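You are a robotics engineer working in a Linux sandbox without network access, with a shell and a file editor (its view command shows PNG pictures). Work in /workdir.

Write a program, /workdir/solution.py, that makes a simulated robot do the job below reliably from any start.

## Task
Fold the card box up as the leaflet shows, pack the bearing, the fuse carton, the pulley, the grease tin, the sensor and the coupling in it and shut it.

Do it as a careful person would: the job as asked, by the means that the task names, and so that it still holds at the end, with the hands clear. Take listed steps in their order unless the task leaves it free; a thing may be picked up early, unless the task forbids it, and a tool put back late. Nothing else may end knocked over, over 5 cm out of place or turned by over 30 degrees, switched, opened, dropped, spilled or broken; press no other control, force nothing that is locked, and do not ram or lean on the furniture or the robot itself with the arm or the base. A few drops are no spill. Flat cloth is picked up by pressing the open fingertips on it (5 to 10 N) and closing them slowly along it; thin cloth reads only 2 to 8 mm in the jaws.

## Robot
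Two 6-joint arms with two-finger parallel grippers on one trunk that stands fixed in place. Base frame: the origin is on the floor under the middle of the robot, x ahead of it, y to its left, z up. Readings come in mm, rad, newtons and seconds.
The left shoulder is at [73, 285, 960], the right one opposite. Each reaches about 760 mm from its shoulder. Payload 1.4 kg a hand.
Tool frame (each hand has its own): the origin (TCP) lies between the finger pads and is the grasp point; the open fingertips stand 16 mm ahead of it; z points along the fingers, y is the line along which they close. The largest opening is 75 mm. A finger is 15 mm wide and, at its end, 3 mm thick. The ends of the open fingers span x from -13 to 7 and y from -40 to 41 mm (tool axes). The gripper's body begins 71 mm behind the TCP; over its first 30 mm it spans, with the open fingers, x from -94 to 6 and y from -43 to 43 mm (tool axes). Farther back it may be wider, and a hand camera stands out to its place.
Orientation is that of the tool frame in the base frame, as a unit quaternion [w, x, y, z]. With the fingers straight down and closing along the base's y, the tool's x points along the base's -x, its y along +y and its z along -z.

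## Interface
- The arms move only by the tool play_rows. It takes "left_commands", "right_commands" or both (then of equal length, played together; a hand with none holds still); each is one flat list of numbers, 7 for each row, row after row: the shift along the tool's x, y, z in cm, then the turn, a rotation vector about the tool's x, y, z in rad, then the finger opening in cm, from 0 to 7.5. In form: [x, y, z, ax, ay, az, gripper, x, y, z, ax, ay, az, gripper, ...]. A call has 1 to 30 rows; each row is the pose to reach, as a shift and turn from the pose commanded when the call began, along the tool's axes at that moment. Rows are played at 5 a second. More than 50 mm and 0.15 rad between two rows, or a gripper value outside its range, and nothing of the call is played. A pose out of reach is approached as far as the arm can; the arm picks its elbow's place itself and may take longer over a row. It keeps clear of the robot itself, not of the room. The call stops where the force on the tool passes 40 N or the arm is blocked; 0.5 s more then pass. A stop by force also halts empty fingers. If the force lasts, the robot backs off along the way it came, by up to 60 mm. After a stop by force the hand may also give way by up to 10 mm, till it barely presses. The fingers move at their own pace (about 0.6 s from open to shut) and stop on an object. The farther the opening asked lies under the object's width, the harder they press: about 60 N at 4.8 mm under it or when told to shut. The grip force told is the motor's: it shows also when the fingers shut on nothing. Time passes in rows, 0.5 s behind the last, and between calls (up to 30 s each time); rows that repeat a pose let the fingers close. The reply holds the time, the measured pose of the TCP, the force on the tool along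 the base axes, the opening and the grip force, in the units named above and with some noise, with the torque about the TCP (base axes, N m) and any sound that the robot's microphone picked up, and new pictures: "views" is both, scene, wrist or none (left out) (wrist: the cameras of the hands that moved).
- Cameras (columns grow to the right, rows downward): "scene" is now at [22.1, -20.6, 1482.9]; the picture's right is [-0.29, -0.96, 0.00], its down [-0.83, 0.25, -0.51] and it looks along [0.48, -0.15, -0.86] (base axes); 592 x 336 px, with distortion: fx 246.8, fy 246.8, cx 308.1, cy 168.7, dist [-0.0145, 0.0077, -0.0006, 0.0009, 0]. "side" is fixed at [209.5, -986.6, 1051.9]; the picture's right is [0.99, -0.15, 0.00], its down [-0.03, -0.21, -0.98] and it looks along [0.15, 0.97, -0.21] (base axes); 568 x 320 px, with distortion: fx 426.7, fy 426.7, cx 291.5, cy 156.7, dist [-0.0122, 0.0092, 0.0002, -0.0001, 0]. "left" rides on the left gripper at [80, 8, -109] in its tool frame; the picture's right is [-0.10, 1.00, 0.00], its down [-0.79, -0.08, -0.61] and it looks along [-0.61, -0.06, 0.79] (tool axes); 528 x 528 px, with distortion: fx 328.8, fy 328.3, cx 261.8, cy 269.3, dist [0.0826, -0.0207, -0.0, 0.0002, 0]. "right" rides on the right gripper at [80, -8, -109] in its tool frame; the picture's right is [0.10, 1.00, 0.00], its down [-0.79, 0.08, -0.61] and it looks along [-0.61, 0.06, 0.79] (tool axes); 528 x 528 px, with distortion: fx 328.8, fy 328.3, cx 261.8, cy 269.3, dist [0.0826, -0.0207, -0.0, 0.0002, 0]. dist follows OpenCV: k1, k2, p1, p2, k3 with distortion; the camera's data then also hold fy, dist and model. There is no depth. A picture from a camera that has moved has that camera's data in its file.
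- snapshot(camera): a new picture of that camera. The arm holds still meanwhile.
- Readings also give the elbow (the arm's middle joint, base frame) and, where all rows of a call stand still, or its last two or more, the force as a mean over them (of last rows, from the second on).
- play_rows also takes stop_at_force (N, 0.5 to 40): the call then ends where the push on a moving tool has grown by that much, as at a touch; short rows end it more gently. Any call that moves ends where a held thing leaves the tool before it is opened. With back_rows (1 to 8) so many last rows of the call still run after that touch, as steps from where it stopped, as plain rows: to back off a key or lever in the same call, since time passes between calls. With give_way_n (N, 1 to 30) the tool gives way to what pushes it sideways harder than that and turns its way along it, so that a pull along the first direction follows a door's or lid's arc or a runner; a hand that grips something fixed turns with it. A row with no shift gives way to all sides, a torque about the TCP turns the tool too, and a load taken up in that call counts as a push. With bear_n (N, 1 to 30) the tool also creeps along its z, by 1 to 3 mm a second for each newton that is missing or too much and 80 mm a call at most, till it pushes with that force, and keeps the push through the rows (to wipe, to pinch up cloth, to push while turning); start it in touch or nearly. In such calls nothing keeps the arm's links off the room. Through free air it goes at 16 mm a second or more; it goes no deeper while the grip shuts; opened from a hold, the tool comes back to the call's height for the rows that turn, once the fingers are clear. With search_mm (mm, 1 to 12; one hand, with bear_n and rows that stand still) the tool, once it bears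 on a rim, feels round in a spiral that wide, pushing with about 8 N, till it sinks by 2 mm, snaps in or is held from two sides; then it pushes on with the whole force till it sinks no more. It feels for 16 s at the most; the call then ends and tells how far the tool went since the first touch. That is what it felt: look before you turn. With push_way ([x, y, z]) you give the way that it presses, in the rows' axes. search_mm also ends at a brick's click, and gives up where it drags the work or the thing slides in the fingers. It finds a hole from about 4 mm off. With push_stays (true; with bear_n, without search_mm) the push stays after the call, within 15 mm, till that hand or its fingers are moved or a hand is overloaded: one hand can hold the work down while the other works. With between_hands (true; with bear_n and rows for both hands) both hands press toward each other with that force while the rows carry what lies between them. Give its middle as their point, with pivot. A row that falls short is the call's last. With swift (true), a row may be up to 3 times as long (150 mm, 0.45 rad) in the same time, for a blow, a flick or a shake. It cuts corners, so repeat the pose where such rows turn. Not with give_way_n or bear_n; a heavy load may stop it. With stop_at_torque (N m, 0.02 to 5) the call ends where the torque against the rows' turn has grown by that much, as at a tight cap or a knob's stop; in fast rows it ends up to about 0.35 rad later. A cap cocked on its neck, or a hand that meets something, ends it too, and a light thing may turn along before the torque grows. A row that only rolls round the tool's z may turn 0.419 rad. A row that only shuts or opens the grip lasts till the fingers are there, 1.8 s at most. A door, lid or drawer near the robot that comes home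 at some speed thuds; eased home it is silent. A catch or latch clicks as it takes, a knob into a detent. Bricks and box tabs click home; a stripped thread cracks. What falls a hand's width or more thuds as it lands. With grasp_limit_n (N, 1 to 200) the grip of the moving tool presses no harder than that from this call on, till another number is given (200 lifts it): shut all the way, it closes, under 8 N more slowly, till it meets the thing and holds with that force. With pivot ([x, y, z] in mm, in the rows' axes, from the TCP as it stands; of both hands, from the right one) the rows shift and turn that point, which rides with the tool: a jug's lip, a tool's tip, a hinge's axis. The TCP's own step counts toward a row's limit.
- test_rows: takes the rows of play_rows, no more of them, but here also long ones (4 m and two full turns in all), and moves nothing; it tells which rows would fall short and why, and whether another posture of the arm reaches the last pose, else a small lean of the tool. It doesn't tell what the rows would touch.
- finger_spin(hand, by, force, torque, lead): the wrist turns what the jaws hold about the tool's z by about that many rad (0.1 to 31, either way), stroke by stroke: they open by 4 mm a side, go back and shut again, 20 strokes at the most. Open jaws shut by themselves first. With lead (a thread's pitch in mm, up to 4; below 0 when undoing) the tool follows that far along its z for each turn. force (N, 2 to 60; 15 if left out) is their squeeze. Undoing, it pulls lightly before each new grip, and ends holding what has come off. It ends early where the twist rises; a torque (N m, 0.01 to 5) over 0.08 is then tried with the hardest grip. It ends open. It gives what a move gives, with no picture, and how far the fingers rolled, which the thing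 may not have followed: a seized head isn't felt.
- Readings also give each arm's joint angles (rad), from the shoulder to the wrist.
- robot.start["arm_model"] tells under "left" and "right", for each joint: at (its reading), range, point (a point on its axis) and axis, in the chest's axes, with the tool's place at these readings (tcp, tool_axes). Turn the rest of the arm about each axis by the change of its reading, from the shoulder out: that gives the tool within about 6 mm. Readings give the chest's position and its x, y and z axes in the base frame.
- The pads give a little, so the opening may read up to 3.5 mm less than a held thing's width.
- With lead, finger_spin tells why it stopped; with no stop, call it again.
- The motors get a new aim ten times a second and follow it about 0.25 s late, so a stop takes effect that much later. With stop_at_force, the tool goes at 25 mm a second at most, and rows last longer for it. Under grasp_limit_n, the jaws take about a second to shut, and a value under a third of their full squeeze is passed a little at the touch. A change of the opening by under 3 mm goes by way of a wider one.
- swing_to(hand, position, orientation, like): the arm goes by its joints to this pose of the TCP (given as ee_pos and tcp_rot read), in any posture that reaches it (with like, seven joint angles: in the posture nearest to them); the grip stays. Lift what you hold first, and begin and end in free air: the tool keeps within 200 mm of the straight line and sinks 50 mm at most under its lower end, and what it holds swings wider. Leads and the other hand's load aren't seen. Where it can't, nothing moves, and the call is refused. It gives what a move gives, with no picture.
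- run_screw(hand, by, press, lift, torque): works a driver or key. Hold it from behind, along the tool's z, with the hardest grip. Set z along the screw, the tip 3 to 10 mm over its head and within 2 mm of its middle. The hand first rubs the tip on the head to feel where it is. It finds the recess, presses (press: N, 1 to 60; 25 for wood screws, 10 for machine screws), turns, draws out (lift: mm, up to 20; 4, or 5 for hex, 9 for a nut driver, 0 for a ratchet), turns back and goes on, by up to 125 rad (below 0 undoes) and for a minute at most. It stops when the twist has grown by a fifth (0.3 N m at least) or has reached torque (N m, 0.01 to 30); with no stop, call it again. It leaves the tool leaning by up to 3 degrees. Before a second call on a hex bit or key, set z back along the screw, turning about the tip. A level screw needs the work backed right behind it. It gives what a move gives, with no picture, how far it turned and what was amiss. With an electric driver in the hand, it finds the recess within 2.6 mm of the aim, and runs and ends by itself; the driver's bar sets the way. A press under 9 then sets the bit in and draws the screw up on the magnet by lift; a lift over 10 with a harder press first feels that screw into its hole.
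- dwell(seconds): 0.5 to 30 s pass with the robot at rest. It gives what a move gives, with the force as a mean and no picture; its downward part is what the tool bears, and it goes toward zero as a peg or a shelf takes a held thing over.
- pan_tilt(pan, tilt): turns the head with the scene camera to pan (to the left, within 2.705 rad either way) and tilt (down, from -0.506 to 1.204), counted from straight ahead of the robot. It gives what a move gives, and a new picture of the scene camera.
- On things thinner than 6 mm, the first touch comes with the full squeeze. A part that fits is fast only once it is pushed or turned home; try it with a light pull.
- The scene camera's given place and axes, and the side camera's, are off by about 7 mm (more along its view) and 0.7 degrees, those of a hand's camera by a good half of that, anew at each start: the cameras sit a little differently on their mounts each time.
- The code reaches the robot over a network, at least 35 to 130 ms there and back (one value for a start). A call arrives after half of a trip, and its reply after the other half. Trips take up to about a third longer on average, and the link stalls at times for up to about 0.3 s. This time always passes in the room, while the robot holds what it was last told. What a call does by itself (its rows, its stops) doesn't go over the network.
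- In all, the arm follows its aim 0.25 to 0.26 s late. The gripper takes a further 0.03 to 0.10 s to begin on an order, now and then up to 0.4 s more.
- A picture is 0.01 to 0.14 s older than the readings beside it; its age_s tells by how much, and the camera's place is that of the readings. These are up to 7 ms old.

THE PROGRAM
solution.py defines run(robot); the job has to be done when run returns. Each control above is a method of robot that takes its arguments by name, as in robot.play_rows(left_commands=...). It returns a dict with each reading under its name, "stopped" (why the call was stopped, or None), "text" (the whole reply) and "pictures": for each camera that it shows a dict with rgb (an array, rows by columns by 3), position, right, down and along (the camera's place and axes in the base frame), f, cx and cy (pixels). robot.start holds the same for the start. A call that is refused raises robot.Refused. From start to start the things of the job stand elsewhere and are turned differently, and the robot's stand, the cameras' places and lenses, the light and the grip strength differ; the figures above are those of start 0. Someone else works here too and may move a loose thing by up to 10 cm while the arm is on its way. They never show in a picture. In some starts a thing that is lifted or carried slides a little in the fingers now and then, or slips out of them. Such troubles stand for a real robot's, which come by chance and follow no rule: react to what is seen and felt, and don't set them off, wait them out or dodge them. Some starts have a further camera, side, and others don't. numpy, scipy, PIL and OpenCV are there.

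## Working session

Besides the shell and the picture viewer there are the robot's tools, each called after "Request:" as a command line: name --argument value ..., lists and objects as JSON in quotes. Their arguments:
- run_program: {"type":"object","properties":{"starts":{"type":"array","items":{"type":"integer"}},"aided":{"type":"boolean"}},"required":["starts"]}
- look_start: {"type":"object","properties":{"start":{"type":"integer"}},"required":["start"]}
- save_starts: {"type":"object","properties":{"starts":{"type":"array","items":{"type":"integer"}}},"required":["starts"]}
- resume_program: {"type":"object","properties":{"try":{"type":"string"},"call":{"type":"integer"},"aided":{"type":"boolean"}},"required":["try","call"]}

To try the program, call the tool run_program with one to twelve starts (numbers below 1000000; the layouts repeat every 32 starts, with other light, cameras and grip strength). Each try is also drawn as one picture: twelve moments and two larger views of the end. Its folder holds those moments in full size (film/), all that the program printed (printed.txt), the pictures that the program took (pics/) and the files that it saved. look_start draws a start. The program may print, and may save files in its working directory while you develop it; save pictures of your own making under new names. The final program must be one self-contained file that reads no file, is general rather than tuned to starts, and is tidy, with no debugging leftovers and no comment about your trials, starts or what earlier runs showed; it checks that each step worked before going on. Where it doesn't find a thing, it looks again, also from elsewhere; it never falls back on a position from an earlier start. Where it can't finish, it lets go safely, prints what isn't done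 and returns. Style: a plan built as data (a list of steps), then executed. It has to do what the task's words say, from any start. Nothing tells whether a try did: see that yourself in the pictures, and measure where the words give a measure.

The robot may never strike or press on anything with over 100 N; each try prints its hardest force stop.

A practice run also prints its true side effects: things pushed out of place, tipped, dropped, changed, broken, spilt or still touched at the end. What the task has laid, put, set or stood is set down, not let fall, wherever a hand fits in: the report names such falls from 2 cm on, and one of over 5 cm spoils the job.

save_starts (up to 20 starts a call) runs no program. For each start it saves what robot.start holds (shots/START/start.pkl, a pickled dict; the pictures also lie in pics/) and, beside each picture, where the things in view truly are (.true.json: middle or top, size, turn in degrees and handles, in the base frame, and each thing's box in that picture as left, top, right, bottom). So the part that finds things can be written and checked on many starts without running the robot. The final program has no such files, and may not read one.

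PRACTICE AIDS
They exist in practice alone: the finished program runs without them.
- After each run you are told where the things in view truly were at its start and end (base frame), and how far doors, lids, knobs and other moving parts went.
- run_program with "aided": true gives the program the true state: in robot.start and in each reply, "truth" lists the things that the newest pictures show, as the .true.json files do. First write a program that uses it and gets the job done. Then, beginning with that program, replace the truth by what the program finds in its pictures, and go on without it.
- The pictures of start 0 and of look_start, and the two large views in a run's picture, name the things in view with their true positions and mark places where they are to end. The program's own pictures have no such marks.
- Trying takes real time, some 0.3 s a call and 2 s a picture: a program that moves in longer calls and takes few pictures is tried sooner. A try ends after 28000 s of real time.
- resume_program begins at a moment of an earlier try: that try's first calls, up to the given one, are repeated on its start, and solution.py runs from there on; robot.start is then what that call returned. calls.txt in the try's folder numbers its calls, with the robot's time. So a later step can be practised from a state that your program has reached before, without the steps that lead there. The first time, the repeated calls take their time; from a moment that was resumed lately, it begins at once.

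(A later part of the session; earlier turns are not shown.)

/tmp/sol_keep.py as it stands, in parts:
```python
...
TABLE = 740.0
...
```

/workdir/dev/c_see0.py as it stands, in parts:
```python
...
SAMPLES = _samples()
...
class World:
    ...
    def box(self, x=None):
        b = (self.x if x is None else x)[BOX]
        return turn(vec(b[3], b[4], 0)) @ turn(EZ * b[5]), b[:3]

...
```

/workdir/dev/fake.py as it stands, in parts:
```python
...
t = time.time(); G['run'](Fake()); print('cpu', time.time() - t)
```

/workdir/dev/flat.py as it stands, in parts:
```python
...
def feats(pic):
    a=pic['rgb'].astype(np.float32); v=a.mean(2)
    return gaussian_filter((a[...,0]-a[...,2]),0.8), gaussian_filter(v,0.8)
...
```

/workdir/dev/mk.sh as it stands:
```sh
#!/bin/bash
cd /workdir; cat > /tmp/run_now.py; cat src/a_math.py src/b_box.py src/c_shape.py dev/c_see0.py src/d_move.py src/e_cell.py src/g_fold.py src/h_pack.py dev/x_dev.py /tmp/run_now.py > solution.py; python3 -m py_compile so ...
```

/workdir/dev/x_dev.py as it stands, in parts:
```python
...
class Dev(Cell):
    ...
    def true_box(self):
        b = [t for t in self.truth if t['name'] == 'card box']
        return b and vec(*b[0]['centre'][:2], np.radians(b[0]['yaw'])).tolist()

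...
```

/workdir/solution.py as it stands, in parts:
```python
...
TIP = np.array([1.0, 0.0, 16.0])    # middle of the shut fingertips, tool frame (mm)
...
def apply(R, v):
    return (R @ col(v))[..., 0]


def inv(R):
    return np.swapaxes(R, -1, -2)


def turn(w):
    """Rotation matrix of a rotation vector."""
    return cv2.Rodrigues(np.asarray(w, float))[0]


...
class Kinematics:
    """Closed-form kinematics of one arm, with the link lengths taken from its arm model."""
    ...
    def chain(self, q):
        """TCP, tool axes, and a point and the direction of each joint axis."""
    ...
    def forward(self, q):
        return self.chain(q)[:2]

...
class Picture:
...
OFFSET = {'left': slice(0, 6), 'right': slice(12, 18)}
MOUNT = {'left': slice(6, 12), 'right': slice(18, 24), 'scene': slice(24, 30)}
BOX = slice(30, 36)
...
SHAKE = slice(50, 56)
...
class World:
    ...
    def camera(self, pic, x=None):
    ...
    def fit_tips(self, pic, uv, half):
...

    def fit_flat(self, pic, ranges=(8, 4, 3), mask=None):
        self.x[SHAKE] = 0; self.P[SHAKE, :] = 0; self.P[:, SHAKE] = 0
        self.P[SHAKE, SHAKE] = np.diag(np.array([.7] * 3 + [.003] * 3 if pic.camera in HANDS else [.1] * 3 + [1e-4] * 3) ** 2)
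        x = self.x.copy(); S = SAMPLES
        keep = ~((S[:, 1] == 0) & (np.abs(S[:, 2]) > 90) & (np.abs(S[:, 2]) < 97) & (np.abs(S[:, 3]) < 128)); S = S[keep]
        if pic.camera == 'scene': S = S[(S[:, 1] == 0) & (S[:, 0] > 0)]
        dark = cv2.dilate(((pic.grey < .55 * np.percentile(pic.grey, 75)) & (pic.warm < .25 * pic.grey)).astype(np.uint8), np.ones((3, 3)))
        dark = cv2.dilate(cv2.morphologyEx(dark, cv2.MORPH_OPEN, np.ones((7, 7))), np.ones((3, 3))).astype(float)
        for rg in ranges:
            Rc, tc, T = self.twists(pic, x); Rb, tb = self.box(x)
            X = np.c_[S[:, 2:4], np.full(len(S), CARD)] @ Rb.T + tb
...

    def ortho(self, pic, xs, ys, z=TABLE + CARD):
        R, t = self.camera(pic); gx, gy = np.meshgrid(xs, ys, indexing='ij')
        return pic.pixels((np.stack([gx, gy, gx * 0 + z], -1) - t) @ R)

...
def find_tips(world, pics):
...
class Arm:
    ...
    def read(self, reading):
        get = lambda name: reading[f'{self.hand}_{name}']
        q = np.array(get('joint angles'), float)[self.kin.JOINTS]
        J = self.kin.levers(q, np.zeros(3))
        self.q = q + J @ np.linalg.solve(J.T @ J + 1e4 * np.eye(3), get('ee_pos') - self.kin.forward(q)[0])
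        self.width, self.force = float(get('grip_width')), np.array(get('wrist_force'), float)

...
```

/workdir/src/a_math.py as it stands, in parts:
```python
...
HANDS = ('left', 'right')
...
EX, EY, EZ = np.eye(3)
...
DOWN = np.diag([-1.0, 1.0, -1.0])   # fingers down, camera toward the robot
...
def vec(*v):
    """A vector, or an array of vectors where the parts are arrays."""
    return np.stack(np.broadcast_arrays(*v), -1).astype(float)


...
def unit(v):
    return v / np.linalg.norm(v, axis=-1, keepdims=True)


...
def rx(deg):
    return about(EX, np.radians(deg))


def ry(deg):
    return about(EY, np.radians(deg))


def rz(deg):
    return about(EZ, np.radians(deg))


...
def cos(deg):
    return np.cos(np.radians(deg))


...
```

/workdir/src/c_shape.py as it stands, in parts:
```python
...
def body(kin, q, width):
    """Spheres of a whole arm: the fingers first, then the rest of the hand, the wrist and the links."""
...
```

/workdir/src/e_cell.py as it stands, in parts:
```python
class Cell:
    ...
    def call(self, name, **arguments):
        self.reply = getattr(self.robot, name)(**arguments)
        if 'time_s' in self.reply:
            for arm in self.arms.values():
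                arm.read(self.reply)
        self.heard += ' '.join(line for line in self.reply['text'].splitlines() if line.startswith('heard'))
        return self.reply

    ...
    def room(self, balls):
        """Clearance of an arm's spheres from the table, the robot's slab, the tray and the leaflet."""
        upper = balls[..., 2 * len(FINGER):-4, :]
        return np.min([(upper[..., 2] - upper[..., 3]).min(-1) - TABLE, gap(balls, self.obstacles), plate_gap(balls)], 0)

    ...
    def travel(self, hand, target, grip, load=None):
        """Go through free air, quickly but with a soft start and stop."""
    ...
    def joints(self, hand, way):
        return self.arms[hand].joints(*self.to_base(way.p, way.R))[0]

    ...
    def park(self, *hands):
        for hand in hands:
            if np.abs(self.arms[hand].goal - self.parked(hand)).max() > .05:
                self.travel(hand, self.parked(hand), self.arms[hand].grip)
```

View /workdir/runs/059_start30/film.png

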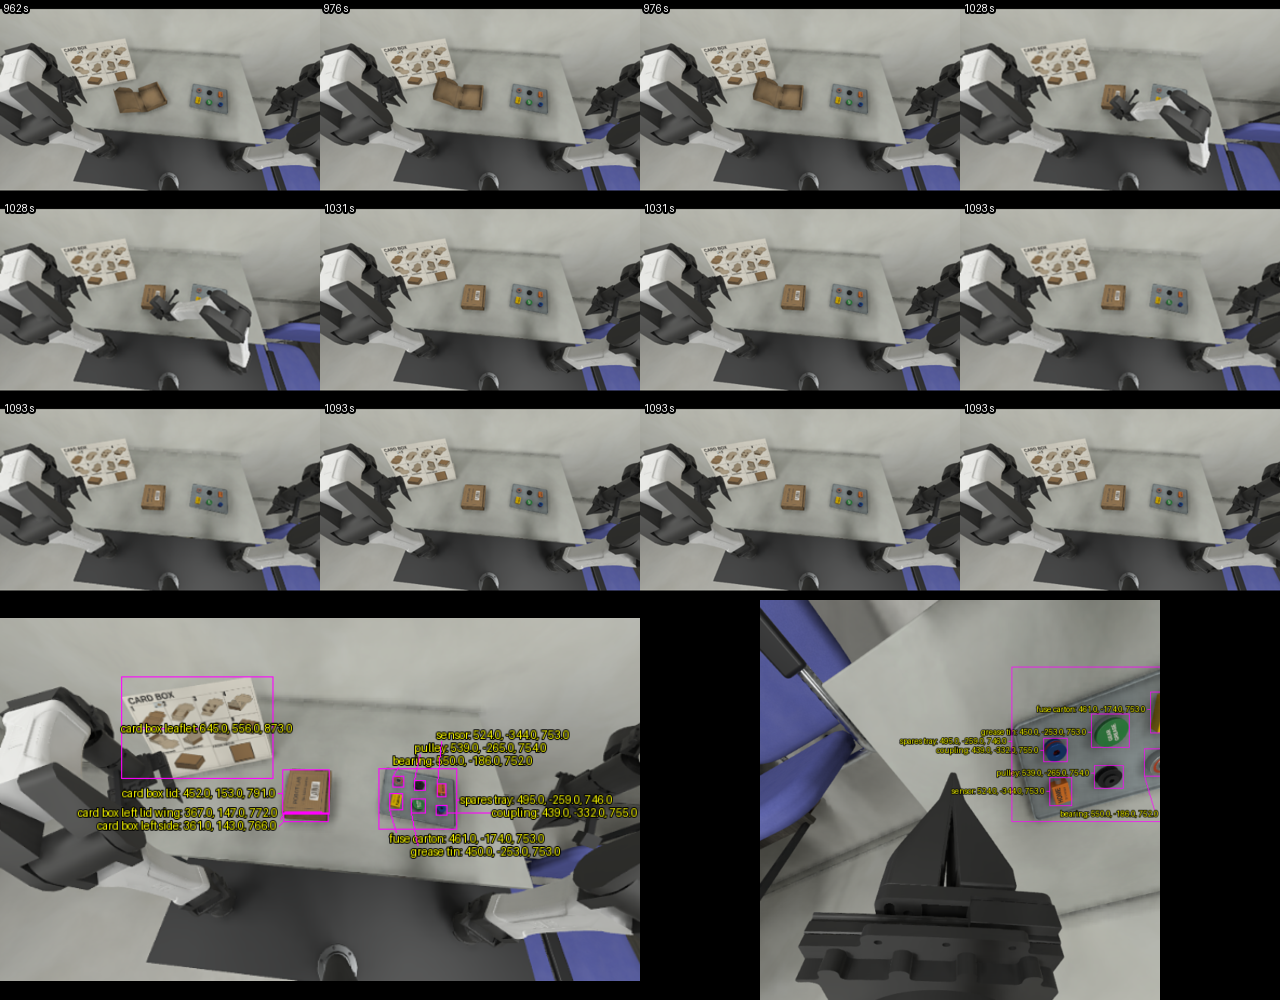

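```bash
cd /workdir && cat > /tmp/r.py <<'E'
def run(robot):
    c = Dev(robot); rng = np.random.default_rng(1)
    b = [t for t in robot.start['truth'] if t['name'] == 'card box'] if 'truth' in robot.start else [dict(centre=[422, 59, 741], yaw=-92)]
    c.park(*HANDS); c.call('pan_tilt', pan=0., tilt=1.05); c.look('scene')
    b = c.true_box() or [422, 59, -1.6]
    c.world.x[[30, 31, 35]] = b
    Rb, tb = c.world.box()
    for h in HANDS:
        a = c.arms[h]; n = 0
        while n < 42:
            p = vec(rng.uniform(260, 620), a.kin.side * rng.uniform(-160, 330 if h == 'left' else 420), TABLE + rng.uniform(60, 200))
            if h == 'left' and p[0] > 430 and p[1] > 250: continue
            out = unit((p - a.kin.foot) * [1, 1, 0]); heading = np.degrees(np.arctan2(out[1], out[0]))
            R = rz(heading) @ ry(-rng.uniform(-20, 50)) @ rx(rng.uniform(-45, 45)) @ rz(rng.uniform(-110, 110)) @ DOWN
            q, m = a.joints(p, R)
            if m < .1: continue
            cam, look = p + R @ vec(80, 0, -125), R @ vec(-.61, 0, .79)
            X = np.c_[SAMPLES[::8, 2:4], np.zeros(len(SAMPLES[::8]))] @ Rb.T + tb
            d = X - cam; seen = (unit(d) @ (R @ unit(vec(-.45, 0, .89))) > cos(34)) & (np.linalg.norm(d, axis=1) < 520)
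            balls = a.body(q, 75)
            if seen.mean() < .3 or c.room(balls) < 25 or (balls[:-4, 2] - balls[:-4, 3]).min() < TABLE + 45: continue
            try: c.travel(h, q, 75.)
            except Trouble as e: print(e); continue
            c.look(h); n += 1
            if n % 6 == 0:
                c.travel(h, q + rng.choice([-1, 1], 6) * .05, 75.); c.travel(h, q, 75.); c.look(h)
        c.park(h)
    c.look('scene')
E
dev/mk.sh < /tmp/r.py && timeout 500 python3 -u dev/fake.py 30 | cut -c1-200 | tail; rm -f /tmp/dry/p*
```

```text
cpu 19.63957715034485
```

Request:
run_program --starts '[30,3,9]' --aided true

```text
start 30: the program ran to its end; ended at 288 s after 222 calls; force stops 0; side effects: none; picture: runs/060_start30/film.png
truly, at the start (base frame, mm): card box middle [422.0, 59.0, 741.0], turned -92.0 degrees; bearing middle [550.0, -186.0, 752.0], turned 177.0 degrees; card box inside top [424.0, 59.0, 743.0], turned -92.0 degrees; fuse carton middle [461.0, -174.0, 753.0], turned 168.0 degrees; pulley middle [539.0, -265.0, 754.0], turned 172.0 degrees; grease tin middle [450.0, -253.0, 753.0], turned -176.0 degrees; sensor middle [524.0, -344.0, 753.0], turned 175.0 degrees; coupling middle [439.0, -332.0, 755.0], turned 172.0 degrees; card box inner wall middle [265.0, 65.0, 741.0], turned to 0.0 degrees (shut 90.0, open 0.0); card box wall top middle [293.0, 64.0, 741.0], turned to -0.0 degrees (shut 90.0, open 0.0); card box front wall middle [321.0, 63.0, 741.0], turned to -0.0 degrees (shut 90.0, open 0.0); card box right front ear middle [316.0, -53.0, 741.0], turned to -0.0 degrees (shut 90.0, open 0.0); card box right side middle [418.0, -57.0, 741.0], turned to 0.0 degrees (shut 90.0, open 0.0); card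 box left front ear middle [323.0, 179.0, 741.0], turned to -0.0 degrees (shut 90.0, open 0.0); spares tray middle [495.0, -259.0, 746.0], turned 172.0 degrees; card box left side middle [426.0, 176.0, 741.0], turned to 0.0 degrees (shut 90.0, open 0.0)
truly, at the end (base frame, mm): card box middle [422.0, 59.0, 741.0], turned -92.0 degrees; bearing middle [550.0, -186.0, 752.0], turned 177.0 degrees; card box inside top [424.0, 59.0, 743.0], turned -92.0 degrees; fuse carton middle [461.0, -174.0, 753.0], turned 168.0 degrees; pulley middle [539.0, -265.0, 754.0], turned 172.0 degrees; grease tin middle [450.0, -253.0, 753.0], turned -176.0 degrees; sensor middle [524.0, -344.0, 753.0], turned 175.0 degrees; coupling middle [439.0, -332.0, 755.0], turned 172.0 degrees; card box left front ear middle [323.0, 179.0, 741.0], turned to -0.0 degrees (shut 90.0, open 0.0); spares tray middle [495.0, -259.0, 746.0], turned 172.0 degrees; card box left side middle [426.0, 176.0, 741.0], turned to 0.0 degrees (shut 90.0, open 0.0); card box leaflet middle [645.0, 556.0, 873.0], turned -70.0 degrees
truly, parts that move: card box inner wall turns from 90 (shut) to 0 (open) degrees: 0 at the start, 0 to 0 on the way, 0 at the end; card box wall top turns from 90 (shut) to 0 (open) degrees: -0 at the start, -0 to -0 on the way, -0 at the end; card box front wall turns from 90 (shut) to 0 (open) degrees: -0 at the start, -0 to -0 on the way, -0 at the end; card box right front ear turns from 90 (shut) to 0 (open) degrees: -0 at the start, -0 to -0 on the way, -0 at the end; card box right side turns from 90 (shut) to 0 (open) degrees: 0 at the start, 0 to 0 on the way, 0 at the end; card box left front ear turns from 90 (shut) to 0 (open) degrees: -0 at the start, -0 to -0 on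 the way, -0 at the end; card box left side turns from 90 (shut) to 0 (open) degrees: 0 at the start, 0 to 0 on the way, 0 at the end; card box right back ear turns from 90 (shut) to 0 (open) degrees: 0 at the start, 0 to 0 on the way, 0 at the end
   drift: 138 right [-2.7  0.1 -6.2]
   drift: 139 right [-2.5  0.  -6.1]
   drift: 144 right [-2.8 -0.7 -4.3]
   drift: 145 right [-2.3 -0.5 -1.7]
   drift: 158 right [ 0.2 -0.5 -9.4]
   drift: 159 right [ 0.2 -0.4 -9.3]
   drift: 187 right [-2.6 -3.3 -5.3]
   drift: 188 right [-2.5 -3.2 -5.2]
   drift: 194 right [-3.6 -4.8 -0.5]
   drift: 195 right [-3.6 -4.7 -0.3]

start 3: the program ran to its end; ended at 282 s after 221 calls; force stops 0; side effects: none; picture: runs/060_start3/film.png
truly, at the start (base frame, mm): card box middle [377.0, 257.0, 741.0], turned -95.0 degrees; bearing middle [588.0, -80.0, 752.0], turned -178.0 degrees; card box inside top [379.0, 257.0, 743.0], turned -95.0 degrees; fuse carton middle [498.0, -75.0, 753.0], turned 173.0 degrees; pulley middle [584.0, -160.0, 754.0], turned 177.0 degrees; grease tin middle [494.0, -154.0, 753.0], turned -171.0 degrees; sensor middle [575.0, -240.0, 753.0], turned 180.0 degrees; coupling middle [489.0, -234.0, 755.0], turned 177.0 degrees; card box right side middle [368.0, 141.0, 741.0], turned to 0.0 degrees (shut 90.0, open 0.0); card box right front ear middle [266.0, 149.0, 741.0], turned to -0.0 degrees (shut 90.0, open 0.0); card box right back ear middle [468.0, 133.0, 741.0], turned to 0.0 degrees (shut 90.0, open 0.0); card box front wall middle [276.0, 265.0, 741.0], turned to -0.0 degrees (shut 90.0, open 0.0); spares tray middle [539.0, -157.0, 746.0], turned 177.0 degrees; card box wall top middle [248.0, 267.0, 741.0], turned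 to -0.0 degrees (shut 90.0, open 0.0); card box inner wall middle [221.0, 269.0, 741.0], turned to -0.0 degrees (shut 90.0, open 0.0); card box back wall middle [478.0, 249.0, 741.0], turned to -0.0 degrees (shut 90.0, open 0.0)
truly, at the end (base frame, mm): card box middle [377.0, 257.0, 741.0], turned -95.0 degrees; bearing middle [588.0, -80.0, 752.0], turned -178.0 degrees; card box inside top [379.0, 257.0, 743.0], turned -95.0 degrees; fuse carton middle [498.0, -75.0, 753.0], turned 173.0 degrees; pulley middle [584.0, -160.0, 754.0], turned 177.0 degrees; grease tin middle [494.0, -154.0, 753.0], turned -171.0 degrees; sensor middle [575.0, -240.0, 753.0], turned 180.0 degrees; coupling middle [489.0, -234.0, 755.0], turned 177.0 degrees; card box left front ear middle [284.0, 381.0, 741.0], turned to -0.0 degrees (shut 90.0, open 0.0); card box left side middle [386.0, 373.0, 741.0], turned to 0.0 degrees (shut 90.0, open 0.0); card box wall top middle [248.0, 267.0, 741.0], turned to -0.0 degrees (shut 90.0, open 0.0); card box inner wall middle [221.0, 269.0, 741.0], turned to -0.0 degrees (shut 90.0, open 0.0); card box front wall middle [276.0, 265.0, 741.0], turned to -0.0 degrees (shut 90.0, open 0.0); card box left back ear middle [487.0, 364.0, 741.0], turned to 0.0 degrees (shut 90.0, open 0.0); card box right front ear middle [266.0, 149.0, 741.0], turned to -0.0 degrees (shut 90.0, open 0.0); card box back wall middle [478.0, 249.0, 741.0], turned to -0.0 degrees (shut 90.0, open 0.0)
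truly, parts that move: card box right side turns from 90 (shut) to 0 (open) degrees: 0 at the start, 0 to 0 on the way, 0 at the end; card box right front ear turns from 90 (shut) to 0 (open) degrees: -0 at the start, -0 to -0 on the way, -0 at the end; card box right back ear turns from 90 (shut) to 0 (open) degrees: 0 at the start, 0 to 0 on the way, 0 at the end; card box front wall turns from 90 (shut) to 0 (open) degrees: -0 at the start, -0 to -0 on the way, -0 at the end; card box wall top turns from 90 (shut) to 0 (open) degrees: -0 at the start, -0 to -0 on the way, -0 at the end; card box inner wall turns from 90 (shut) to 0 (open) degrees: -0 at the start, -0 to -0 on the way, -0 at the end; card box back wall turns from 90 (shut) to 0 (open) degrees: -0 at the start, -0 to -0 on the way, -0 at the end; card box left front ear turns from 90 (shut) to 0 (open) degrees: -0 at the start, -0 to -0 on the way, -0 at the end
   drift: 123 right [-0.1 -0.3 -5.2]
   drift: 124 right [ 0.1 -0.3 -5.1]
   drift: 129 right [-0.8 -1.5 -4.9]
   drift: 130 right [-0.8 -1.5 -4.6]
   drift: 141 right [-2.6 -2.7 -6.6]
   drift: 142 right [-2.5 -2.7 -6.5]
   drift: 201 right [-0.9  2.2 -6.4]
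   drift: 202 right [-0.9  2.  -6.8]

start 9: the program ran to its end; ended at 280 s after 220 calls; force stops 0; side effects: none; picture: runs/060_start9/film.png
truly, at the start (base frame, mm): card box middle [392.0, 70.0, 741.0], turned -114.0 degrees; bearing middle [413.0, -244.0, 752.0], turned -148.0 degrees; card box inside top [394.0, 69.0, 743.0], turned -114.0 degrees; fuse carton middle [333.0, -284.0, 753.0], turned -157.0 degrees; pulley middle [449.0, -315.0, 754.0], turned -153.0 degrees; grease tin middle [369.0, -356.0, 753.0], turned -141.0 degrees; sensor middle [482.0, -388.0, 753.0], turned -150.0 degrees; coupling middle [405.0, -427.0, 755.0], turned -153.0 degrees; card box right front ear middle [251.0, 5.0, 741.0], turned to -0.0 degrees (shut 90.0, open 0.0); card box right side middle [345.0, -37.0, 741.0], turned to 0.0 degrees (shut 90.0, open 0.0); spares tray middle [409.0, -335.0, 746.0], turned -153.0 degrees; card box front wall middle [300.0, 111.0, 741.0], turned to -0.0 degrees (shut 90.0, open 0.0); card box wall top middle [274.0, 122.0, 741.0], turned to -0.0 degrees (shut 90.0, open 0.0); card box inner wall middle [249.0, 133.0, 741.0], turned to 0.0 degrees (shut 90.0, open 0.0); card box right back ear middle [437.0, -77.0, 741.0], turned to 0.0 degrees (shut 90.0, open 0.0); card box back wall middle [485.0, 29.0, 741.0], turned to -0.0 degrees (shut 90.0, open 0.0)
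truly, at the end (base frame, mm): card box middle [392.0, 70.0, 741.0], turned -114.0 degrees; bearing middle [413.0, -244.0, 752.0], turned -148.0 degrees; card box inside top [394.0, 69.0, 743.0], turned -114.0 degrees; fuse carton middle [333.0, -284.0, 753.0], turned -157.0 degrees; pulley middle [449.0, -315.0, 754.0], turned -153.0 degrees; grease tin middle [369.0, -356.0, 753.0], turned -141.0 degrees; sensor middle [482.0, -388.0, 753.0], turned -150.0 degrees; coupling middle [405.0, -427.0, 755.0], turned -153.0 degrees; spares tray middle [409.0, -335.0, 746.0], turned -153.0 degrees; card box leaflet middle [525.0, 529.0, 873.0], turned -87.0 degrees; card box left front ear middle [346.0, 217.0, 741.0], turned to -0.0 degrees (shut 90.0, open 0.0); card box inner wall middle [249.0, 133.0, 741.0], turned to 0.0 degrees (shut 90.0, open 0.0); card box wall top middle [274.0, 122.0, 741.0], turned to -0.0 degrees (shut 90.0, open 0.0); card box left side middle [439.0, 176.0, 741.0], turned to 0.0 degrees (shut 90.0, open 0.0); card box front wall middle [300.0, 111.0, 741.0], turned to -0.0 degrees (shut 90.0, open 0.0)
truly, parts that move: card box right front ear turns from 90 (shut) to 0 (open) degrees: -0 at the start, -0 to -0 on the way, -0 at the end; card box right side turns from 90 (shut) to 0 (open) degrees: 0 at the start, 0 to 0 on the way, 0 at the end; card box front wall turns from 90 (shut) to 0 (open) degrees: -0 at the start, -0 to -0 on the way, -0 at the end; card box wall top turns from 90 (shut) to 0 (open) degrees: -0 at the start, -0 to -0 on the way, -0 at the end; card box inner wall turns from 90 (shut) to 0 (open) degrees: 0 at the start, 0 to 0 on the way, 0 at the end; card box right back ear turns from 90 (shut) to 0 (open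) degrees: 0 at the start, 0 to 0 on the way, 0 at the end; card box back wall turns from 90 (shut) to 0 (open) degrees: -0 at the start, -0 to -0 on the way, -0 at the end; card box right lid wing turns from 90 (shut) to 0 (open) degrees: 0 at the start, 0 to 0 on the way, 0 at the end
   drift: 130 right [-1.6 -0.8 -5.9]
   drift: 131 right [-1.7 -0.8 -6. ]
   drift: 185 right [-0.8  0.3 -7.8]
   drift: 186 right [-0.9  1.4 -3. ]
   drift: 200 right [-1.9 -0.3 -5.9]
   drift: 201 right [-1.5 -0.2 -5. ]
```

```bash
cd /workdir && df -h . | tail -1 && cat > dev/cal2.py <<'E'
import sys, glob, pickle, runpy, numpy as np
G = runpy.run_path('/workdir/runs/060_start30/solution.py'); globals().update({k: v for k, v in G.items() if not k.startswith('__')})
def load(f):
    d = pickle.load(open(f, 'rb')); return d, Picture(d['camera'], d['data'], d['joints'], d['slack'])
import inspect, textwrap
src = open('/workdir/runs/060_start30/solution.py').read()
a = src.index('    def fit_flat'); b = src.index('    def ortho')
code = textwrap.dedent(src[a:b]).replace('ranges=(8, 4, 3), mask=None', 'ranges, shake').replace('[.7] * 3 + [.003] * 3 if', 'shake if')
g = World.fit_flat.__globals__; exec(code, g); World.fit2 = g['fit_flat']
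run = sys.argv[1]; files = sorted(glob.glob(f'/workdir/runs/{run}/p*_*.pkl'))
d, pic = load(files[0]); kin = {}
for h in HANDS: kin[h] = Kinematics.__new__(Kinematics); kin[h].__dict__.update(d['kin'][h])
w = World(kin); T = {t['name']: t for t in d['truth']}; b = T['card box']
w.x[[30, 31, 35]] = *b['centre'][:2], np.radians(b['yaw']); w.P[BOX, BOX] = np.diag([1e-6] * 6) * 1e-2
out = []
for h in HANDS:
    fs = [f for f in files if f.endswith(h + '.pkl')]
    pics = [load(f)[1] for f in fs[:12]]
    uv = find_tips(w, pics); w.fit_tips(pics[0], uv, 37.5)
    for i, pic in enumerate(pics): r = w.fit2(pic, (45, 30, 15, 8, 4, 3), [3] * 3 + [.01] * 3)
    x, P = w.x.copy(), w.P.copy(); print(h, x[OFFSET[h]] * 1000, x[MOUNT[h]] * [1, 1, 1, 57, 57, 57], uv.ravel())
    for f in fs:
        d, pic = load(f); w.x, w.P = x.copy(), np.eye(56) * 1e-14
        n, e = w.fit2(pic, (30, 15, 8, 4, 3, 3), [10] * 3 + [.03] * 3)
        R, t = w.camera(pic)
        out.append(dict(h=h, f=f, q=pic.joints, slack=pic.slack, R=R, t=t, R0=pic.R, t0=pic.t, cov=w.P[SHAKE, SHAKE].copy(), n=n, e=e, shake=w.x[SHAKE].copy(), uv=uv, K=pic.K, dist=pic.dist))
    w.x, w.P = x, P
    o = [o for o in out if o['h'] == h]
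    print(' n', np.percentile([a['n'] for a in o], [0, 10, 50]), 'e*100', 100 * np.percentile([a['e'] for a in o], [50, 90, 100]), 'shake rms', np.sqrt(np.mean([a['shake'] ** 2 for a in o], 0)) * [1, 1, 1, 57, 57, 57], 'sd', np.median([np.sqrt(np.diag(a['cov'])) for a in o], 0) * [1, 1, 1, 57, 57, 57])
pickle.dump((out, {h: kin[h].__dict__ for h in HANDS}), open(f'/tmp/cal_{run}.pkl', 'wb'))
E
(python3 dev/cal2.py 060_start30 > /tmp/o1 2>&1 & python3 dev/cal2.py 060_start3 > /tmp/o2 2>&1; wait; python3 dev/cal2.py 060_start9 > /tmp/o3 2>&1); cat /tmp/o1 /tmp/o2 /tmp/o3
```

```text
/dev/vda        252G  2.5G   79G   3% /
left [ -2.8  -5.9  13.6 -12.6 -19.8 -71.2] [-3.5  3.8 -2.9  0.2  0.   0.3] [178.  230.3 354.  214.2]
 n [130.  135.8 239. ] e*100 [27.8 36.  40.2] shake rms [1.8 2.1 2.3 0.5 0.4 0.3] sd [0.5 0.8 0.6 0.1 0.1 0.1]
right [-23.4  55.8 -62.1  95.    6.4 -79.8] [ 3.8  1.4 -2.4  0.2  0.1  0.2] [166.3 220.  339.5 234.5]
 n [ 70.  184.2 240. ] e*100 [27.6 34.4 37.6] shake rms [3.6 5.1 4.5 0.4 0.7 0.3] sd [0.5 0.6 0.6 0.1 0.1 0.1]
left [-25.3  21.8 -31.3  58.6 -13.4  41.6] [ 1.9 -2.1 -7.2  0.1  0.3  0. ] [172.4 239.4 341.4 225.5]
 n [152.  173.2 233. ] e*100 [30.4 41.1 49.3] shake rms [4.1 3.9 2.7 0.7 0.6 0.5] sd [0.4 0.8 0.5 0.1 0.1 0.1]
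right [ -20.6   53.9  -70.8   98.2    2.3 -128. ] [ 2.5 -5.9  2.9 -0.1  0.3  0.2] [162.9 231.6 344.7 246. ]
 n [ 70. 166. 315.] e*100 [25.2 32.4 39.9] shake rms [2.6 2.6 4.3 0.2 0.3 0.3] sd [0.7 0.4 0.6 0.1 0.1 0.1]
left [ 2.5 -1.2  6.5  0.3 21.8 30.6] [-1.9 -3.4 -6.9 -0.3  0.2 -0. ] [176.6 242.6 347.7 228.1]
 n [121.  149.4 226. ] e*100 [27.3 36.5 53.2] shake rms [1.4 1.2 1.6 0.4 0.3 0.3] sd [0.5 0.7 0.5 0.1 0.1 0.1]
right [ -4.8  27.7 -38.1  49.7  16.6 -56. ] [ 2.1 -1.9  4.7 -0.2  0.4  0.1] [163.9 219.4 348.  235.1]
 n [116.  147.2 221. ] e*100 [26.7 36.8 50.4] shake rms [2.4 2.9 2.3 0.3 0.3 0.2] sd [0.6 0.8 0.8 0.1 0.1 0.1]
```

```bash
cd /workdir && cat > dev/cal3.py <<'E'
import sys, glob, pickle, runpy, numpy as np
from scipy.optimize import least_squares
G = runpy.run_path('/workdir/runs/060_start30/solution.py'); globals().update({k: v for k, v in G.items() if not k.startswith('__')})
def gravity(k, q):
    tcp, R, pts, ax = k.chain(q)
    hand = tcp + R @ vec(-15, 0, -110)
    masses = [((pts[:, 1] + pts[:, 2]) / 2, 1, 1.2), ((pts[:, 2] + pts[:, 3]) / 2, 2, 1.0), ((pts[:, 3] + pts[:, 4]) / 2, 3, .45), (pts[:, 4], 4, .35), (hand, 5, .9)]
    tau = np.zeros(q.shape)
    for p, last, m in masses:
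        tau[:, :last + 1] += (np.cross(ax, p[:, None] - pts)[..., 2] * -9.81e-3 * m)[:, :last + 1]
    return tau
def data(run, h):
    out, kd = pickle.load(open(f'/tmp/cal_{run}.pkl', 'rb')); k = Kinematics.__new__(Kinematics); k.__dict__.update(kd[h])
    o = [a for a in out if a['h'] == h]; A = {n: np.array([a[n] for a in o]) for n in 'q slack R t R0 t0 cov'.split()}; A['k'] = k
    A['W'] = np.linalg.cholesky(np.linalg.inv(A['cov'] + np.diag([.3] * 3 + [.0005] * 3) ** 2)).swapaxes(1, 2); A['tau'] = gravity(k, A['q']); A['o'] = o
    return A
def errors(A, dq, m, box):
    k = A['k']; (p0, R0), (p1, R1) = k.forward(A['q']), k.forward(A['q'] + dq)
    R, t = A['R0'] @ turn(m[3:]), A['t0'] + A['R0'] @ m[:3]; D = R1 @ inv(R0)
    R, t = D @ R, p1 + apply(D, t - p0)
    Q = turn(box[3:]); c = vec(400, 100, 740); Rm, tm = Q @ A['R'], (A['t'] - c) @ Q.T + c + box[:3]
    e = np.c_[tm - t, Rotation.from_matrix(Rm @ inv(R)).as_rotvec()]
    return e, e[:, :3] + np.cross(e[:, 3:], p1 + R1 @ TIP - t)
def fit(A, feats, prior=None):
    F = feats(A); n = F.shape[-1]
    def res(x):
        e, _ = errors(A, F @ x[12:], x[:6], x[6:12])
        return np.r_[apply(A['W'], e).ravel(), x[:6] / ([4] * 3 + [.007] * 3), x[6:12] / [.6, .6, .2, 1e-4, 1e-4, .006], x[12:] / .3]
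    s = least_squares(res, np.zeros(12 + n), loss='soft_l1', f_scale=2, x_scale='jac'); x = s.x
    e, tip = errors(A, F @ x[12:], x[:6], x[6:12])
    return x, np.sqrt(np.diag(np.linalg.inv(s.jac.T @ s.jac))), s.cost / len(e), np.sqrt((tip ** 2).mean(0)), e
def diag(*fs): return lambda A: np.concatenate([f(A)[:, :, None] * np.eye(6) for f in fs], -1)
one = lambda A: np.ones_like(A['q']); slack = lambda A: A['slack']; tau = lambda A: A['tau']; sg = lambda A: np.tanh(A['tau'] / .15); lin = lambda A: A['q'] - A['q'].mean(0)
if __name__ == '__main__':
  for run in ('060_start30', '060_start3', '060_start9'):
    for h in HANDS:
        A = data(run, h); print(run, h, 'tau', A['tau'].mean(0), A['tau'].std(0))
        for name, fs in dict(one=[one], slack=[one, slack], tau=[one, slack, tau], sg=[one, slack, sg], lin=[one, slack, lin], both=[one, slack, tau, sg], all=[one, slack, tau, sg, lin]).items():
            x, sd, cost, tip, e = fit(A, diag(*fs)); print(f'  {name:6} {cost:6.1f}', tip, *(np.round(x[12:].reshape(-1, 6) * 1000).astype(int) if name in ('both', 'all') else ()))
E
python3 dev/cal3.py
```

```text
060_start30 left tau [ 0.   8.3  5.   0.3 -0.   0. ] [0.  2.1 0.6 0.5 0.3 0.1]
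  one      22.5 [1.1 1.2 1.7]
  slack    18.3 [1.  1.1 1.5]
  tau      15.6 [0.8 1.1 1.3]
  sg       16.2 [0.9 1.1 1.4]
  lin      15.3 [0.9 1.1 1.3]
  both     14.6 [0.8 1.1 1.4] [ -7  -4   6  -4 -31 -72] [-3 -1 -1 -1 -1 -2] [  0   1   0   1  -6 -69] [ 0 -4  6  4  2 13]
  all      14.2 [0.8 1.2 1.3] [ -7   1   5  -5 -31 -72] [-3 -1  0 -1 -1 -1] [  0   0   1  -2  -6 -55] [ 0  1  5  4  3 10] [ 0  8 -4 -5  1 -1]
060_start30 right tau [ 0.   9.9  5.4  0.4 -0.   0. ] [0.  2.  0.6 0.4 0.3 0.1]
  one      30.4 [1.9 1.6 2.1]
  slack    24.6 [1.5 1.4 1.9]
  tau      21.1 [1.5 1.3 1.9]
  sg       21.8 [1.5 1.3 1.9]
  lin      20.6 [1.4 1.2 1.9]
  both     20.8 [1.5 1.2 1.9] [-18   3   2  86  -3 -57] [-4 -2  0 -1 -2 -1] [ 0  1  0  3  2 -7] [0 3 2 3 1 1]
  all      20.0 [1.4 1.1 1.9] [-18   2   8  84  -3 -56] [-4 -2  0  0 -2 -1] [ 0  1 -1  0 -1  5] [ 0  2  8  3  2 -3] [ 1 -6 -8 -7 -2 -1]
060_start3 left tau [ 0.   7.5  4.9  0.1 -0.  -0. ] [0.  2.4 0.7 0.4 0.3 0.1]
  one      19.4 [1.2 1.2 1. ]
  slack    13.7 [1.1 1.  0.8]
  tau      10.3 [0.8 1.1 0.7]
  sg       11.7 [0.9 1.  0.8]
  lin      10.2 [0.9 0.9 0.7]
  both      9.9 [0.8 1.  0.7] [-18 -13  12  52 -13  69] [-3 -1  0 -1 -1 -1] [  0   1  -1   6  -9 -82] [  0 -13  12   2   1  15]
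  all       8.7 [0.8 0.9 0.7] [-19   0   9  45 -12  68] [-3 -1  0 -1 -1  0] [   0   -2    1    8   12 -118] [ 0  0  9  1 -1 20] [-2 22 -1  2  9 -1]
060_start3 right tau [0.  9.9 5.5 0.5 0.1 0. ] [0.  2.9 0.6 0.4 0.2 0.1]
  one      22.6 [1.6 1.5 1.9]
  slack    15.3 [1.  0.9 1.6]
  tau      12.1 [0.9 0.7 1.4]
  sg       13.6 [0.9 0.8 1.4]
  lin      12.2 [0.9 0.7 1.4]
  both     11.9 [0.9 0.7 1.4] [ -19    3    2   67   -3 -118] [-3 -2 -1  0 -1 -1] [0 1 0 4 6 1] [ 0  3  2  2  1 -1]
  all      11.2 [0.8 0.6 1.3] [ -22   12    5   61   -3 -119] [-4 -2 -1 -1 -1 -1] [ 0 -2  0  8  6 16] [ 0 12  5  2  1 -6] [ 1 15 -4  1 -1 -1]
060_start9 left tau [0.  8.2 5.1 0.3 0.  0. ] [0.  2.3 0.5 0.5 0.3 0.1]
  one      20.3 [1.2 1.1 1.3]
  slack    16.0 [1.  0.9 1.1]
  tau      13.4 [0.8 0.8 1. ]
  sg       14.2 [0.9 0.9 1.1]
  lin      13.3 [0.9 0.7 1. ]
  both     12.8 [0.8 0.8 1. ] [ 1 -2  2 11 14 35] [-3 -1 -1 -2 -1 -2] [ 0  1 -1  2  0 -6] [ 0 -2  2  3  2  1]
  all      12.3 [0.8 0.8 1. ] [ 1  4  2  8 15 36] [-3 -1 -1 -2 -1 -1] [ 0 -1  0  2 -1 -2] [ 0  4  2  3  2 -1] [-1  8 -3 -1  0 -2]
060_start9 right tau [0.  9.8 5.3 0.2 0.  0. ] [0.  2.2 0.6 0.4 0.3 0.1]
  one      20.7 [1.4 1.7 1.3]
  slack    14.4 [1.  1.3 1.1]
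  tau      10.7 [0.9 1.2 1.3]
  sg       11.0 [0.9 1.2 1.3]
  lin      11.0 [1.1 1.3 1.3]
  both     10.1 [0.9 1.2 1.3] [ -8   1  -2  39  12 -53] [-4 -1  0 -1 -2 -1] [  0   1   0   2   3 -34] [ 0  1 -2  4  1  6]
  all       9.8 [0.9 1.2 1.3] [ -8  -2   1  39  12 -53] [-4 -1  0 -1 -2 -1] [  0   1   0  -1  -2 -21] [ 0 -2  1  4  1  4] [ 2 -4 -4 -4 -2 -1]
```

```bash
cd /workdir && cat > /tmp/t.py <<'E'
exec(open('/workdir/dev/cal3.py').read().split("if __name__")[0])
TIP_SEEN = G['TIP_SEEN']
for run in ('060_start30', '060_start3', '060_start9'):
    for h in HANDS:
        A = data(run, h); x, sd, cost, tip, e = fit(A, diag(one, slack))
        o = A['o'][0]; m = x[:6]; p, B = A['k'].forward(o['q']); R, t = o['R0'] @ turn(m[3:]), o['t0'] + o['R0'] @ m[:3]
        Y = (TIP_SEEN @ B.T + p - t) @ R; uv = cv2.projectPoints(Y, np.zeros(3), np.zeros(3), o['K'], o['dist'])[0].reshape(2, 2)
        print(run, h, 'mount', x[:6] * [1, 1, 1, 57, 57, 57], 'sd', sd[:6] * [1, 1, 1, 57, 57, 57], 'box', x[6:12] * [1, 1, 1, 57, 57, 57], 'off', x[12:18] * 1000, 'tips px', (o['uv'] - uv).ravel())
        print('    links', np.array(A['k'].links)[:, [0, 2]].ravel(), A['k'].foot, 'cam', B.T @ (o['t0'] - p), 'chi', np.sort(np.linalg.norm(apply(A['W'], e), axis=1))[[5, 24, 40, -3, -1]])
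E
python3 /tmp/t.py
```

```text
060_start30 left mount [-2.9  4.5 -4.6  0.1  0.3  0.3] sd [0.9 0.2 0.2 0.  0.3 0.3] box [-2.8  0.5 -2.5 -0.2  0.9  0. ] off [ -7.8   9.1   8.   -8.6 -31.6 -72. ] tips px [2.  1.8 4.3 1.4]
    links [ 20.    0.    0.1 264.  245.   60.1   0.  -74.   44.1 166.3] [ 60.  300.1 960.1] cam [  80.7    9.2 -109. ] chi [ 3.1  4.9  7.2  8.9 10. ]
060_start30 right mount [ 3.9  2.7 -7.1  0.3 -0.1 -0.1] sd [0.9 0.2 0.2 0.  0.2 0.3] box [-18.1  -7.2   0.1   0.1   0.9  -0.7] off [-19.   20.8   0.7  87.1  -3.1 -55.4] tips px [-3.7  0.9 -0.7  0.2]
    links [ 20.    0.    0.  264.1 245.   60.    0.  -74.   44.  166.3] [  60.  -299.9  960.1] cam [  80.9   -8.4 -109.6] chi [ 3.2  4.8  7.2 14.  56.6]
060_start3 left mount [ 2.5 -1.  -9.1 -0.1  0.1  0.1] sd [0.9 0.2 0.2 0.  0.2 0.3] box [-13.7   0.4   0.1   0.    0.2   1.2] off [-19.3 -10.5  22.7  46.1 -15.1  68.3] tips px [-0.1  3.   0.2  3.6]
    links [ 20.    0.   -0.  264.  245.1  59.9  -0.  -74.   44.  166.2] [ 59.9 299.9 960.1] cam [  79.2    7.4 -109.9] chi [ 3.   5.5  7.6 10.4 13.1]
060_start3 right mount [ 2.6 -3.4  1.3 -0.2  0.2  0. ] sd [0.9 0.2 0.2 0.  0.2 0.3] box [-12.1  -6.3   0.    0.1   0.3  -0.1] off [ -16.6   19.8   -1.    68.1   -0.3 -120.3] tips px [-0.7  6.3  0.2  5.7]
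    links [ 20.1   0.   -0.1 264.  245.1  60.    0.  -73.9  44.  166.3] [  59.9 -300.1  960.1] cam [  80.    -7.8 -109.9] chi [ 3.9  5.8  7.5  8.6 11.6]
060_start9 left mount [-1.  -2.3 -8.9 -0.5  0.3  0.2] sd [1.  0.2 0.1 0.  0.3 0.3] box [-2.6  0.5 -0.3 -0.1  0.6  0.2] off [ 0.1  7.3  3.2  4.3 14.2 36.3] tips px [1.8 3.  4.1 3.6]
    links [ 20.    0.   -0.  264.  245.1  60.   -0.  -74.   44.1 166.3] [ 60.  300.1 960.1] cam [  79.9    8.9 -109.5] chi [ 3.4  5.1  7.9  9.2 12.4]
060_start9 right mount [ 1.7  0.1  2.1 -0.4  0.3  0.2] sd [0.9 0.2 0.2 0.  0.3 0.3] box [-8.  -4.5  0.1  0.1  0.5 -0.2] off [ -6.7  14.7  -6.3  39.8  10.1 -51.5] tips px [-2.6  4.5 -0.2  4.9]
    links [ 20.    0.    0.  264.  244.9  60.1  -0.1 -74.   43.9 166.3] [  60.  -299.9  960.1] cam [  80.    -8.5 -110.3] chi [ 2.5  4.6  6.8  8.3 10.9]
```

```bash
cd /workdir && cat > dev/cal4.py <<'E'
exec(open('/workdir/dev/cal3.py').read().split("if __name__")[0])
import copy
TIP_SEEN = G['TIP_SEEN']
SG = np.array([.0035, .001, .0005, .001, .0015, .001])
def model(A, P):
    k = A['k']; k2 = copy.copy(k); k2.links = [l.copy() for l in k.links]
    for i, (j, ax) in enumerate(((1, 2), (2, 0), (2, 2), (3, 2), (4, 2), (0, 0))): k2.links[j][ax] += P['len'][i]
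    q = A['q']; dq = P['off'] - SG * A['slack'] + P['tau'] * A['tau'] + P['sg'] * sg(A) + P['lin'] * lin(A) + P['sq'] * lin(A) ** 2
    (p0, R0), (p1, R1) = k.forward(q), k2.forward(q + dq)
    B = turn(np.r_[P['tilt'], 0]); p1, R1 = (p1 - k.foot) @ B.T + k.foot + P['base'], B @ R1
    m = P['mount']; R, t = A['R0'] @ turn(m[3:]), A['t0'] + A['R0'] @ m[:3]; D = R1 @ inv(R0)
    o = A['o'][0]; Y = (TIP_SEEN @ R0[0].T + p0[0] - t[0]) @ R[0]; uv = cv2.projectPoints(Y, np.zeros(3), np.zeros(3), o['K'], o['dist'])[0].reshape(2, 2)
    R, t = D @ R, p1 + apply(D, t - p0)
    Q = turn(EZ * P['box'][2]); c = vec(400, 100, 740); Rm, tm = Q @ A['R'], (A['t'] - c) @ Q.T * (1 + P['scale']) + c + np.r_[P['box'][:2], 0]
    e = np.c_[tm - t, Rotation.from_matrix(Rm @ inv(R)).as_rotvec()]
    return e, e[:, :3] + np.cross(e[:, 3:], p1 + R1 @ TIP - t), (o['uv'] - uv).ravel()
PRI = dict(mount=[4] * 3 + [.007] * 3, off=[.06] * 6, box=[.4, .4, .004], len=[6] * 6, tau=[.005] * 3 + [.02] * 3, sg=[.005] * 6, lin=[.02] * 6, sq=[.02] * 6, tilt=[.02] * 2, base=[10] * 3, scale=[.02])
def fit(A, free, tips=1.):
    free = ['mount', 'off', 'box'] + free; sd = np.concatenate([PRI[n] for n in free])
    def unpack(x):
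        P = {n: np.zeros(len(v)) for n, v in PRI.items()}; i = 0
        for n in free: P[n] = (x * sd)[i:i + len(PRI[n])]; i += len(PRI[n])
        return P
    good = np.ones(len(A['q']), bool); x = np.zeros(len(sd))
    for _ in range(2):
        def res(x):
            e, _, uv = model(A, unpack(x)); return np.r_[apply(A['W'], e)[good].ravel() / 2, uv / tips, x]
        x = least_squares(res, x).x; e, tip, uv = model(A, unpack(x)); chi = np.linalg.norm(apply(A['W'], e), axis=1); good = chi < 3 * np.median(chi)
    return unpack(x), np.mean(chi[good] ** 2), np.sqrt((tip[good] ** 2).mean(0)), uv
if __name__ == '__main__':
  D = [data(run, h) for run in ('060_start30', '060_start3', '060_start9') for h in HANDS]
  for free in ([], ['base'], ['len'], ['tilt'], ['tau'], ['lin'], ['scale'], ['base', 'tilt'], ['base', 'tilt', 'tau'], ['len', 'tau'], ['len', 'tau', 'base', 'tilt'], ['len', 'tau', 'base', 'tilt', 'lin', 'sq', 'sg', 'scale']):
    R = [fit(A, free) for A in D]
    print(free, np.array([r[1] for r in R]), 'tip', np.mean([r[2] for r in R], 0))
    if len(free) in (1, 3, 8) and free[0] not in ('tilt', ):
        for n in free: print('   ', n, *[np.round(r[0][n] * (1 if n in ('len', 'base') else 1000), 1) for r in R])
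E
python3 dev/cal4.py
```

```text
[] [ 99.5 134.8  66.6  71.9  72.9  69.4] tip [1.4 1.6 1.8]
['base'] [ 98.5 102.6  49.3  52.7  72.5  60.4] tip [1.3 1.3 1.7]
    base [ 1.  -0.4  1.6] [19.9  3.9 -4.2] [17.6  6.3 -0.6] [12.3  5.6 -0.2] [ 2.1  0.4 -0.1] [ 8.3  3.7 -1.8]
['len'] [ 84.9 130.8  63.1  65.7  68.5  57.8] tip [1.4 1.8 1.8]
    len [-1.1 -0.8 -0.7  3.6  0.2 -1.8] [-2.2 -2.3  2.2  6.3  5.5  9.6] [-1.3  1.5  1.3  6.7  2.5  2.5] [ 0.1 -0.5  1.8  5.   0.   8.8] [-1.3 -0.6 -0.5  2.2 -1.6  0.1] [-1.9 -1.4  0.5  6.2 -0.2  5.9]
['tilt'] [24.2 65.7 43.6 47.3 29.4 37.2] tip [1.2 1.3 1.3]
['tau'] [ 79.5 116.1  46.4  63.8  60.1  49.4] tip [1.2 1.6 1.8]
    tau [ 0.   0.7  0.5  4.7 -9.9  4.1] [ 0.  -0.7  2.5  5.6 -8.6 -5.3] [ -0.    0.1  -0.6  11.   -8.5 -12.2] [ -0.    0.   -0.2  10.2   8.9 -13.1] [0.  0.6 1.2 6.2 1.4 0.1] [ 0.  -0.1  1.1  8.6 -0.4 -3.2]
['lin'] [ 75.5 120.4  48.1  68.7  59.1  54. ] tip [1.3 1.5 1.8]
    lin [ 0.1 -1.7 -6.8 -6.7  5.8 -1.7] [ -9.2 -13.4  -5.9  -7.7   4.6  -0.1] [ -5.5  -7.6  -4.6 -11.2   5.7  -0.5] [-6.5 -2.8 -1.7 -7.4 -4.1 -0.2] [-0.7 -4.2 -7.9 -9.2  0.7 -1.4] [ -4.3  -9.3  -7.6 -12.6   1.6  -0.4]
['scale'] [ 93.3 106.7  57.3  68.6  67.9  55.9] tip [1.5 1.5 1.7]
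    scale [8.] [19.6] [13.7] [8.9] [7.9] [13.3]
['base', 'tilt'] [23.4 33.7 24.9 26.7 27.1 27.1] tip [0.9 1.  1. ]
['base', 'tilt', 'tau'] [11.9 17.5 11.3 14.  12.9 12.5] tip [0.8 0.9 0.9]
    base [-1.9 -0.4 -2.1] [19.2  4.  -7.8] [15.4  7.1 -3.5] [12.6  5.9 -3.5] [-0.8  0.9 -3.1] [ 7.9  3.9 -3.1]
    tilt [  1.2 -29.1] [ -3.8 -22.1] [ -7.7 -22.6] [ -4.9 -15.7] [ -2.2 -27.9] [ -0.4 -15.8]
    tau [ 0.   0.6  0.5  7.1 12.4 -1.6] [ 0.   0.8  0.   6.9  7.8 -2.5] [ 0.   0.7 -0.3 10.1 13.2 -5.3] [-0.   0.6  0.1  7.7 14.2 -1.4] [-0.   0.6  0.2  7.7 16.5  0.7] [ 0.   0.6 -0.4 10.3 14.7 -1.2]
['len', 'tau'] [ 74.  122.   46.6  57.7  57.7  50.7] tip [1.2 1.7 1.7]
['len', 'tau', 'base', 'tilt'] [11.8 15.1 10.6 13.1 12.7 11.9] tip [0.7 0.9 0.9]
['len', 'tau', 'base', 'tilt', 'lin', 'sq', 'sg', 'scale'] [ 8.9 11.9  8.3  9.9 10.1  9.4] tip [0.7 0.9 0.8]
    len [ 0.2  0.8 -0.2 -0.2 -0.7 -1.2] [-5.6 -5.3  1.5 -0.7 -1.9  0.8] [ 1.8  1.1  1.6 -0.1 -1.8 -0.8] [ 0.1 -1.2  1.2 -0.  -0.1  2.6] [-0.3 -0.4  0.3  1.  -0.8  0.3] [ 0.3 -0.9  0.9 -0.5 -1.2  1. ]
    tau [ -0.    0.1   0.4   2.6   2.6 -10.9] [ 0.  -0.2  0.6 10.7 10.9 -0.4] [-0.   0.5 -0.6  3.7  5.1  0.7] [-0.   0.7 -2.8 10.5  5.7 -2.4] [-0.   0.4 -0.4  6.  11.5 -3.3] [-0.   0.8 -1.6  7.7  9.9  0. ]
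    base [-1.1 -1.  -2.3] [23.6  8.5 -4.7] [15.   7.9 -4.6] [11.4  4.6 -2.8] [-0.3  0.5 -4.8] [ 7.9  3.7 -3.8]
    tilt [  1.3 -28.7] [ -4.1 -21.7] [ -7.8 -22.2] [ -5.  -16.2] [ -2.7 -28.3] [ -0.6 -15.2]
    lin [ 1.6  0.8 -3.9 -3.5 -2.9 -0.8] [ 3.1 14.2  9.5  8.3  0.3 -1.2] [ 1.1 -2.4 -4.5 -5.3 -0.2 -0.7] [ 2.   3.3  2.3  5.4 -2.2 -0.1] [ 1.7  1.8 -1.1 -0.3 -1.4 -0.7] [ 1.9 -0.5 -0.5 -1.4 -0.8 -0.3]
    sq [ 0.7 -1.5  1.9 -2.5 -0.2 -0.5] [ 1.5 -3.   2.9 -1.3 -0.5 -0.4] [-1.5 -2.   3.  -5.   0.5  0.4] [ 3.   2.2 -1.3 -1.5 -1.3 -0.4] [ 3.3 -1.1  0.3 -3.2  2.2 -0.3] [-0.1 -0.6  1.2 -5.8 -0.8 -0.6]
    sg [-0.   0.1  0.   2.   0.9  2.2] [ 0.   0.1  0.   2.  -0.4 -1.8] [-0.   0.   0.1  1.4  1.5 -0.5] [0.  0.  0.2 2.8 1.1 0.2] [ 0.   0.1 -0.   1.3  0.9  0.7] [ 0.  -0.   0.1  1.4  0.5 -0. ]
    scale [-0.9] [-5.8] [4.1] [5.5] [-1.1] [2.9]
```

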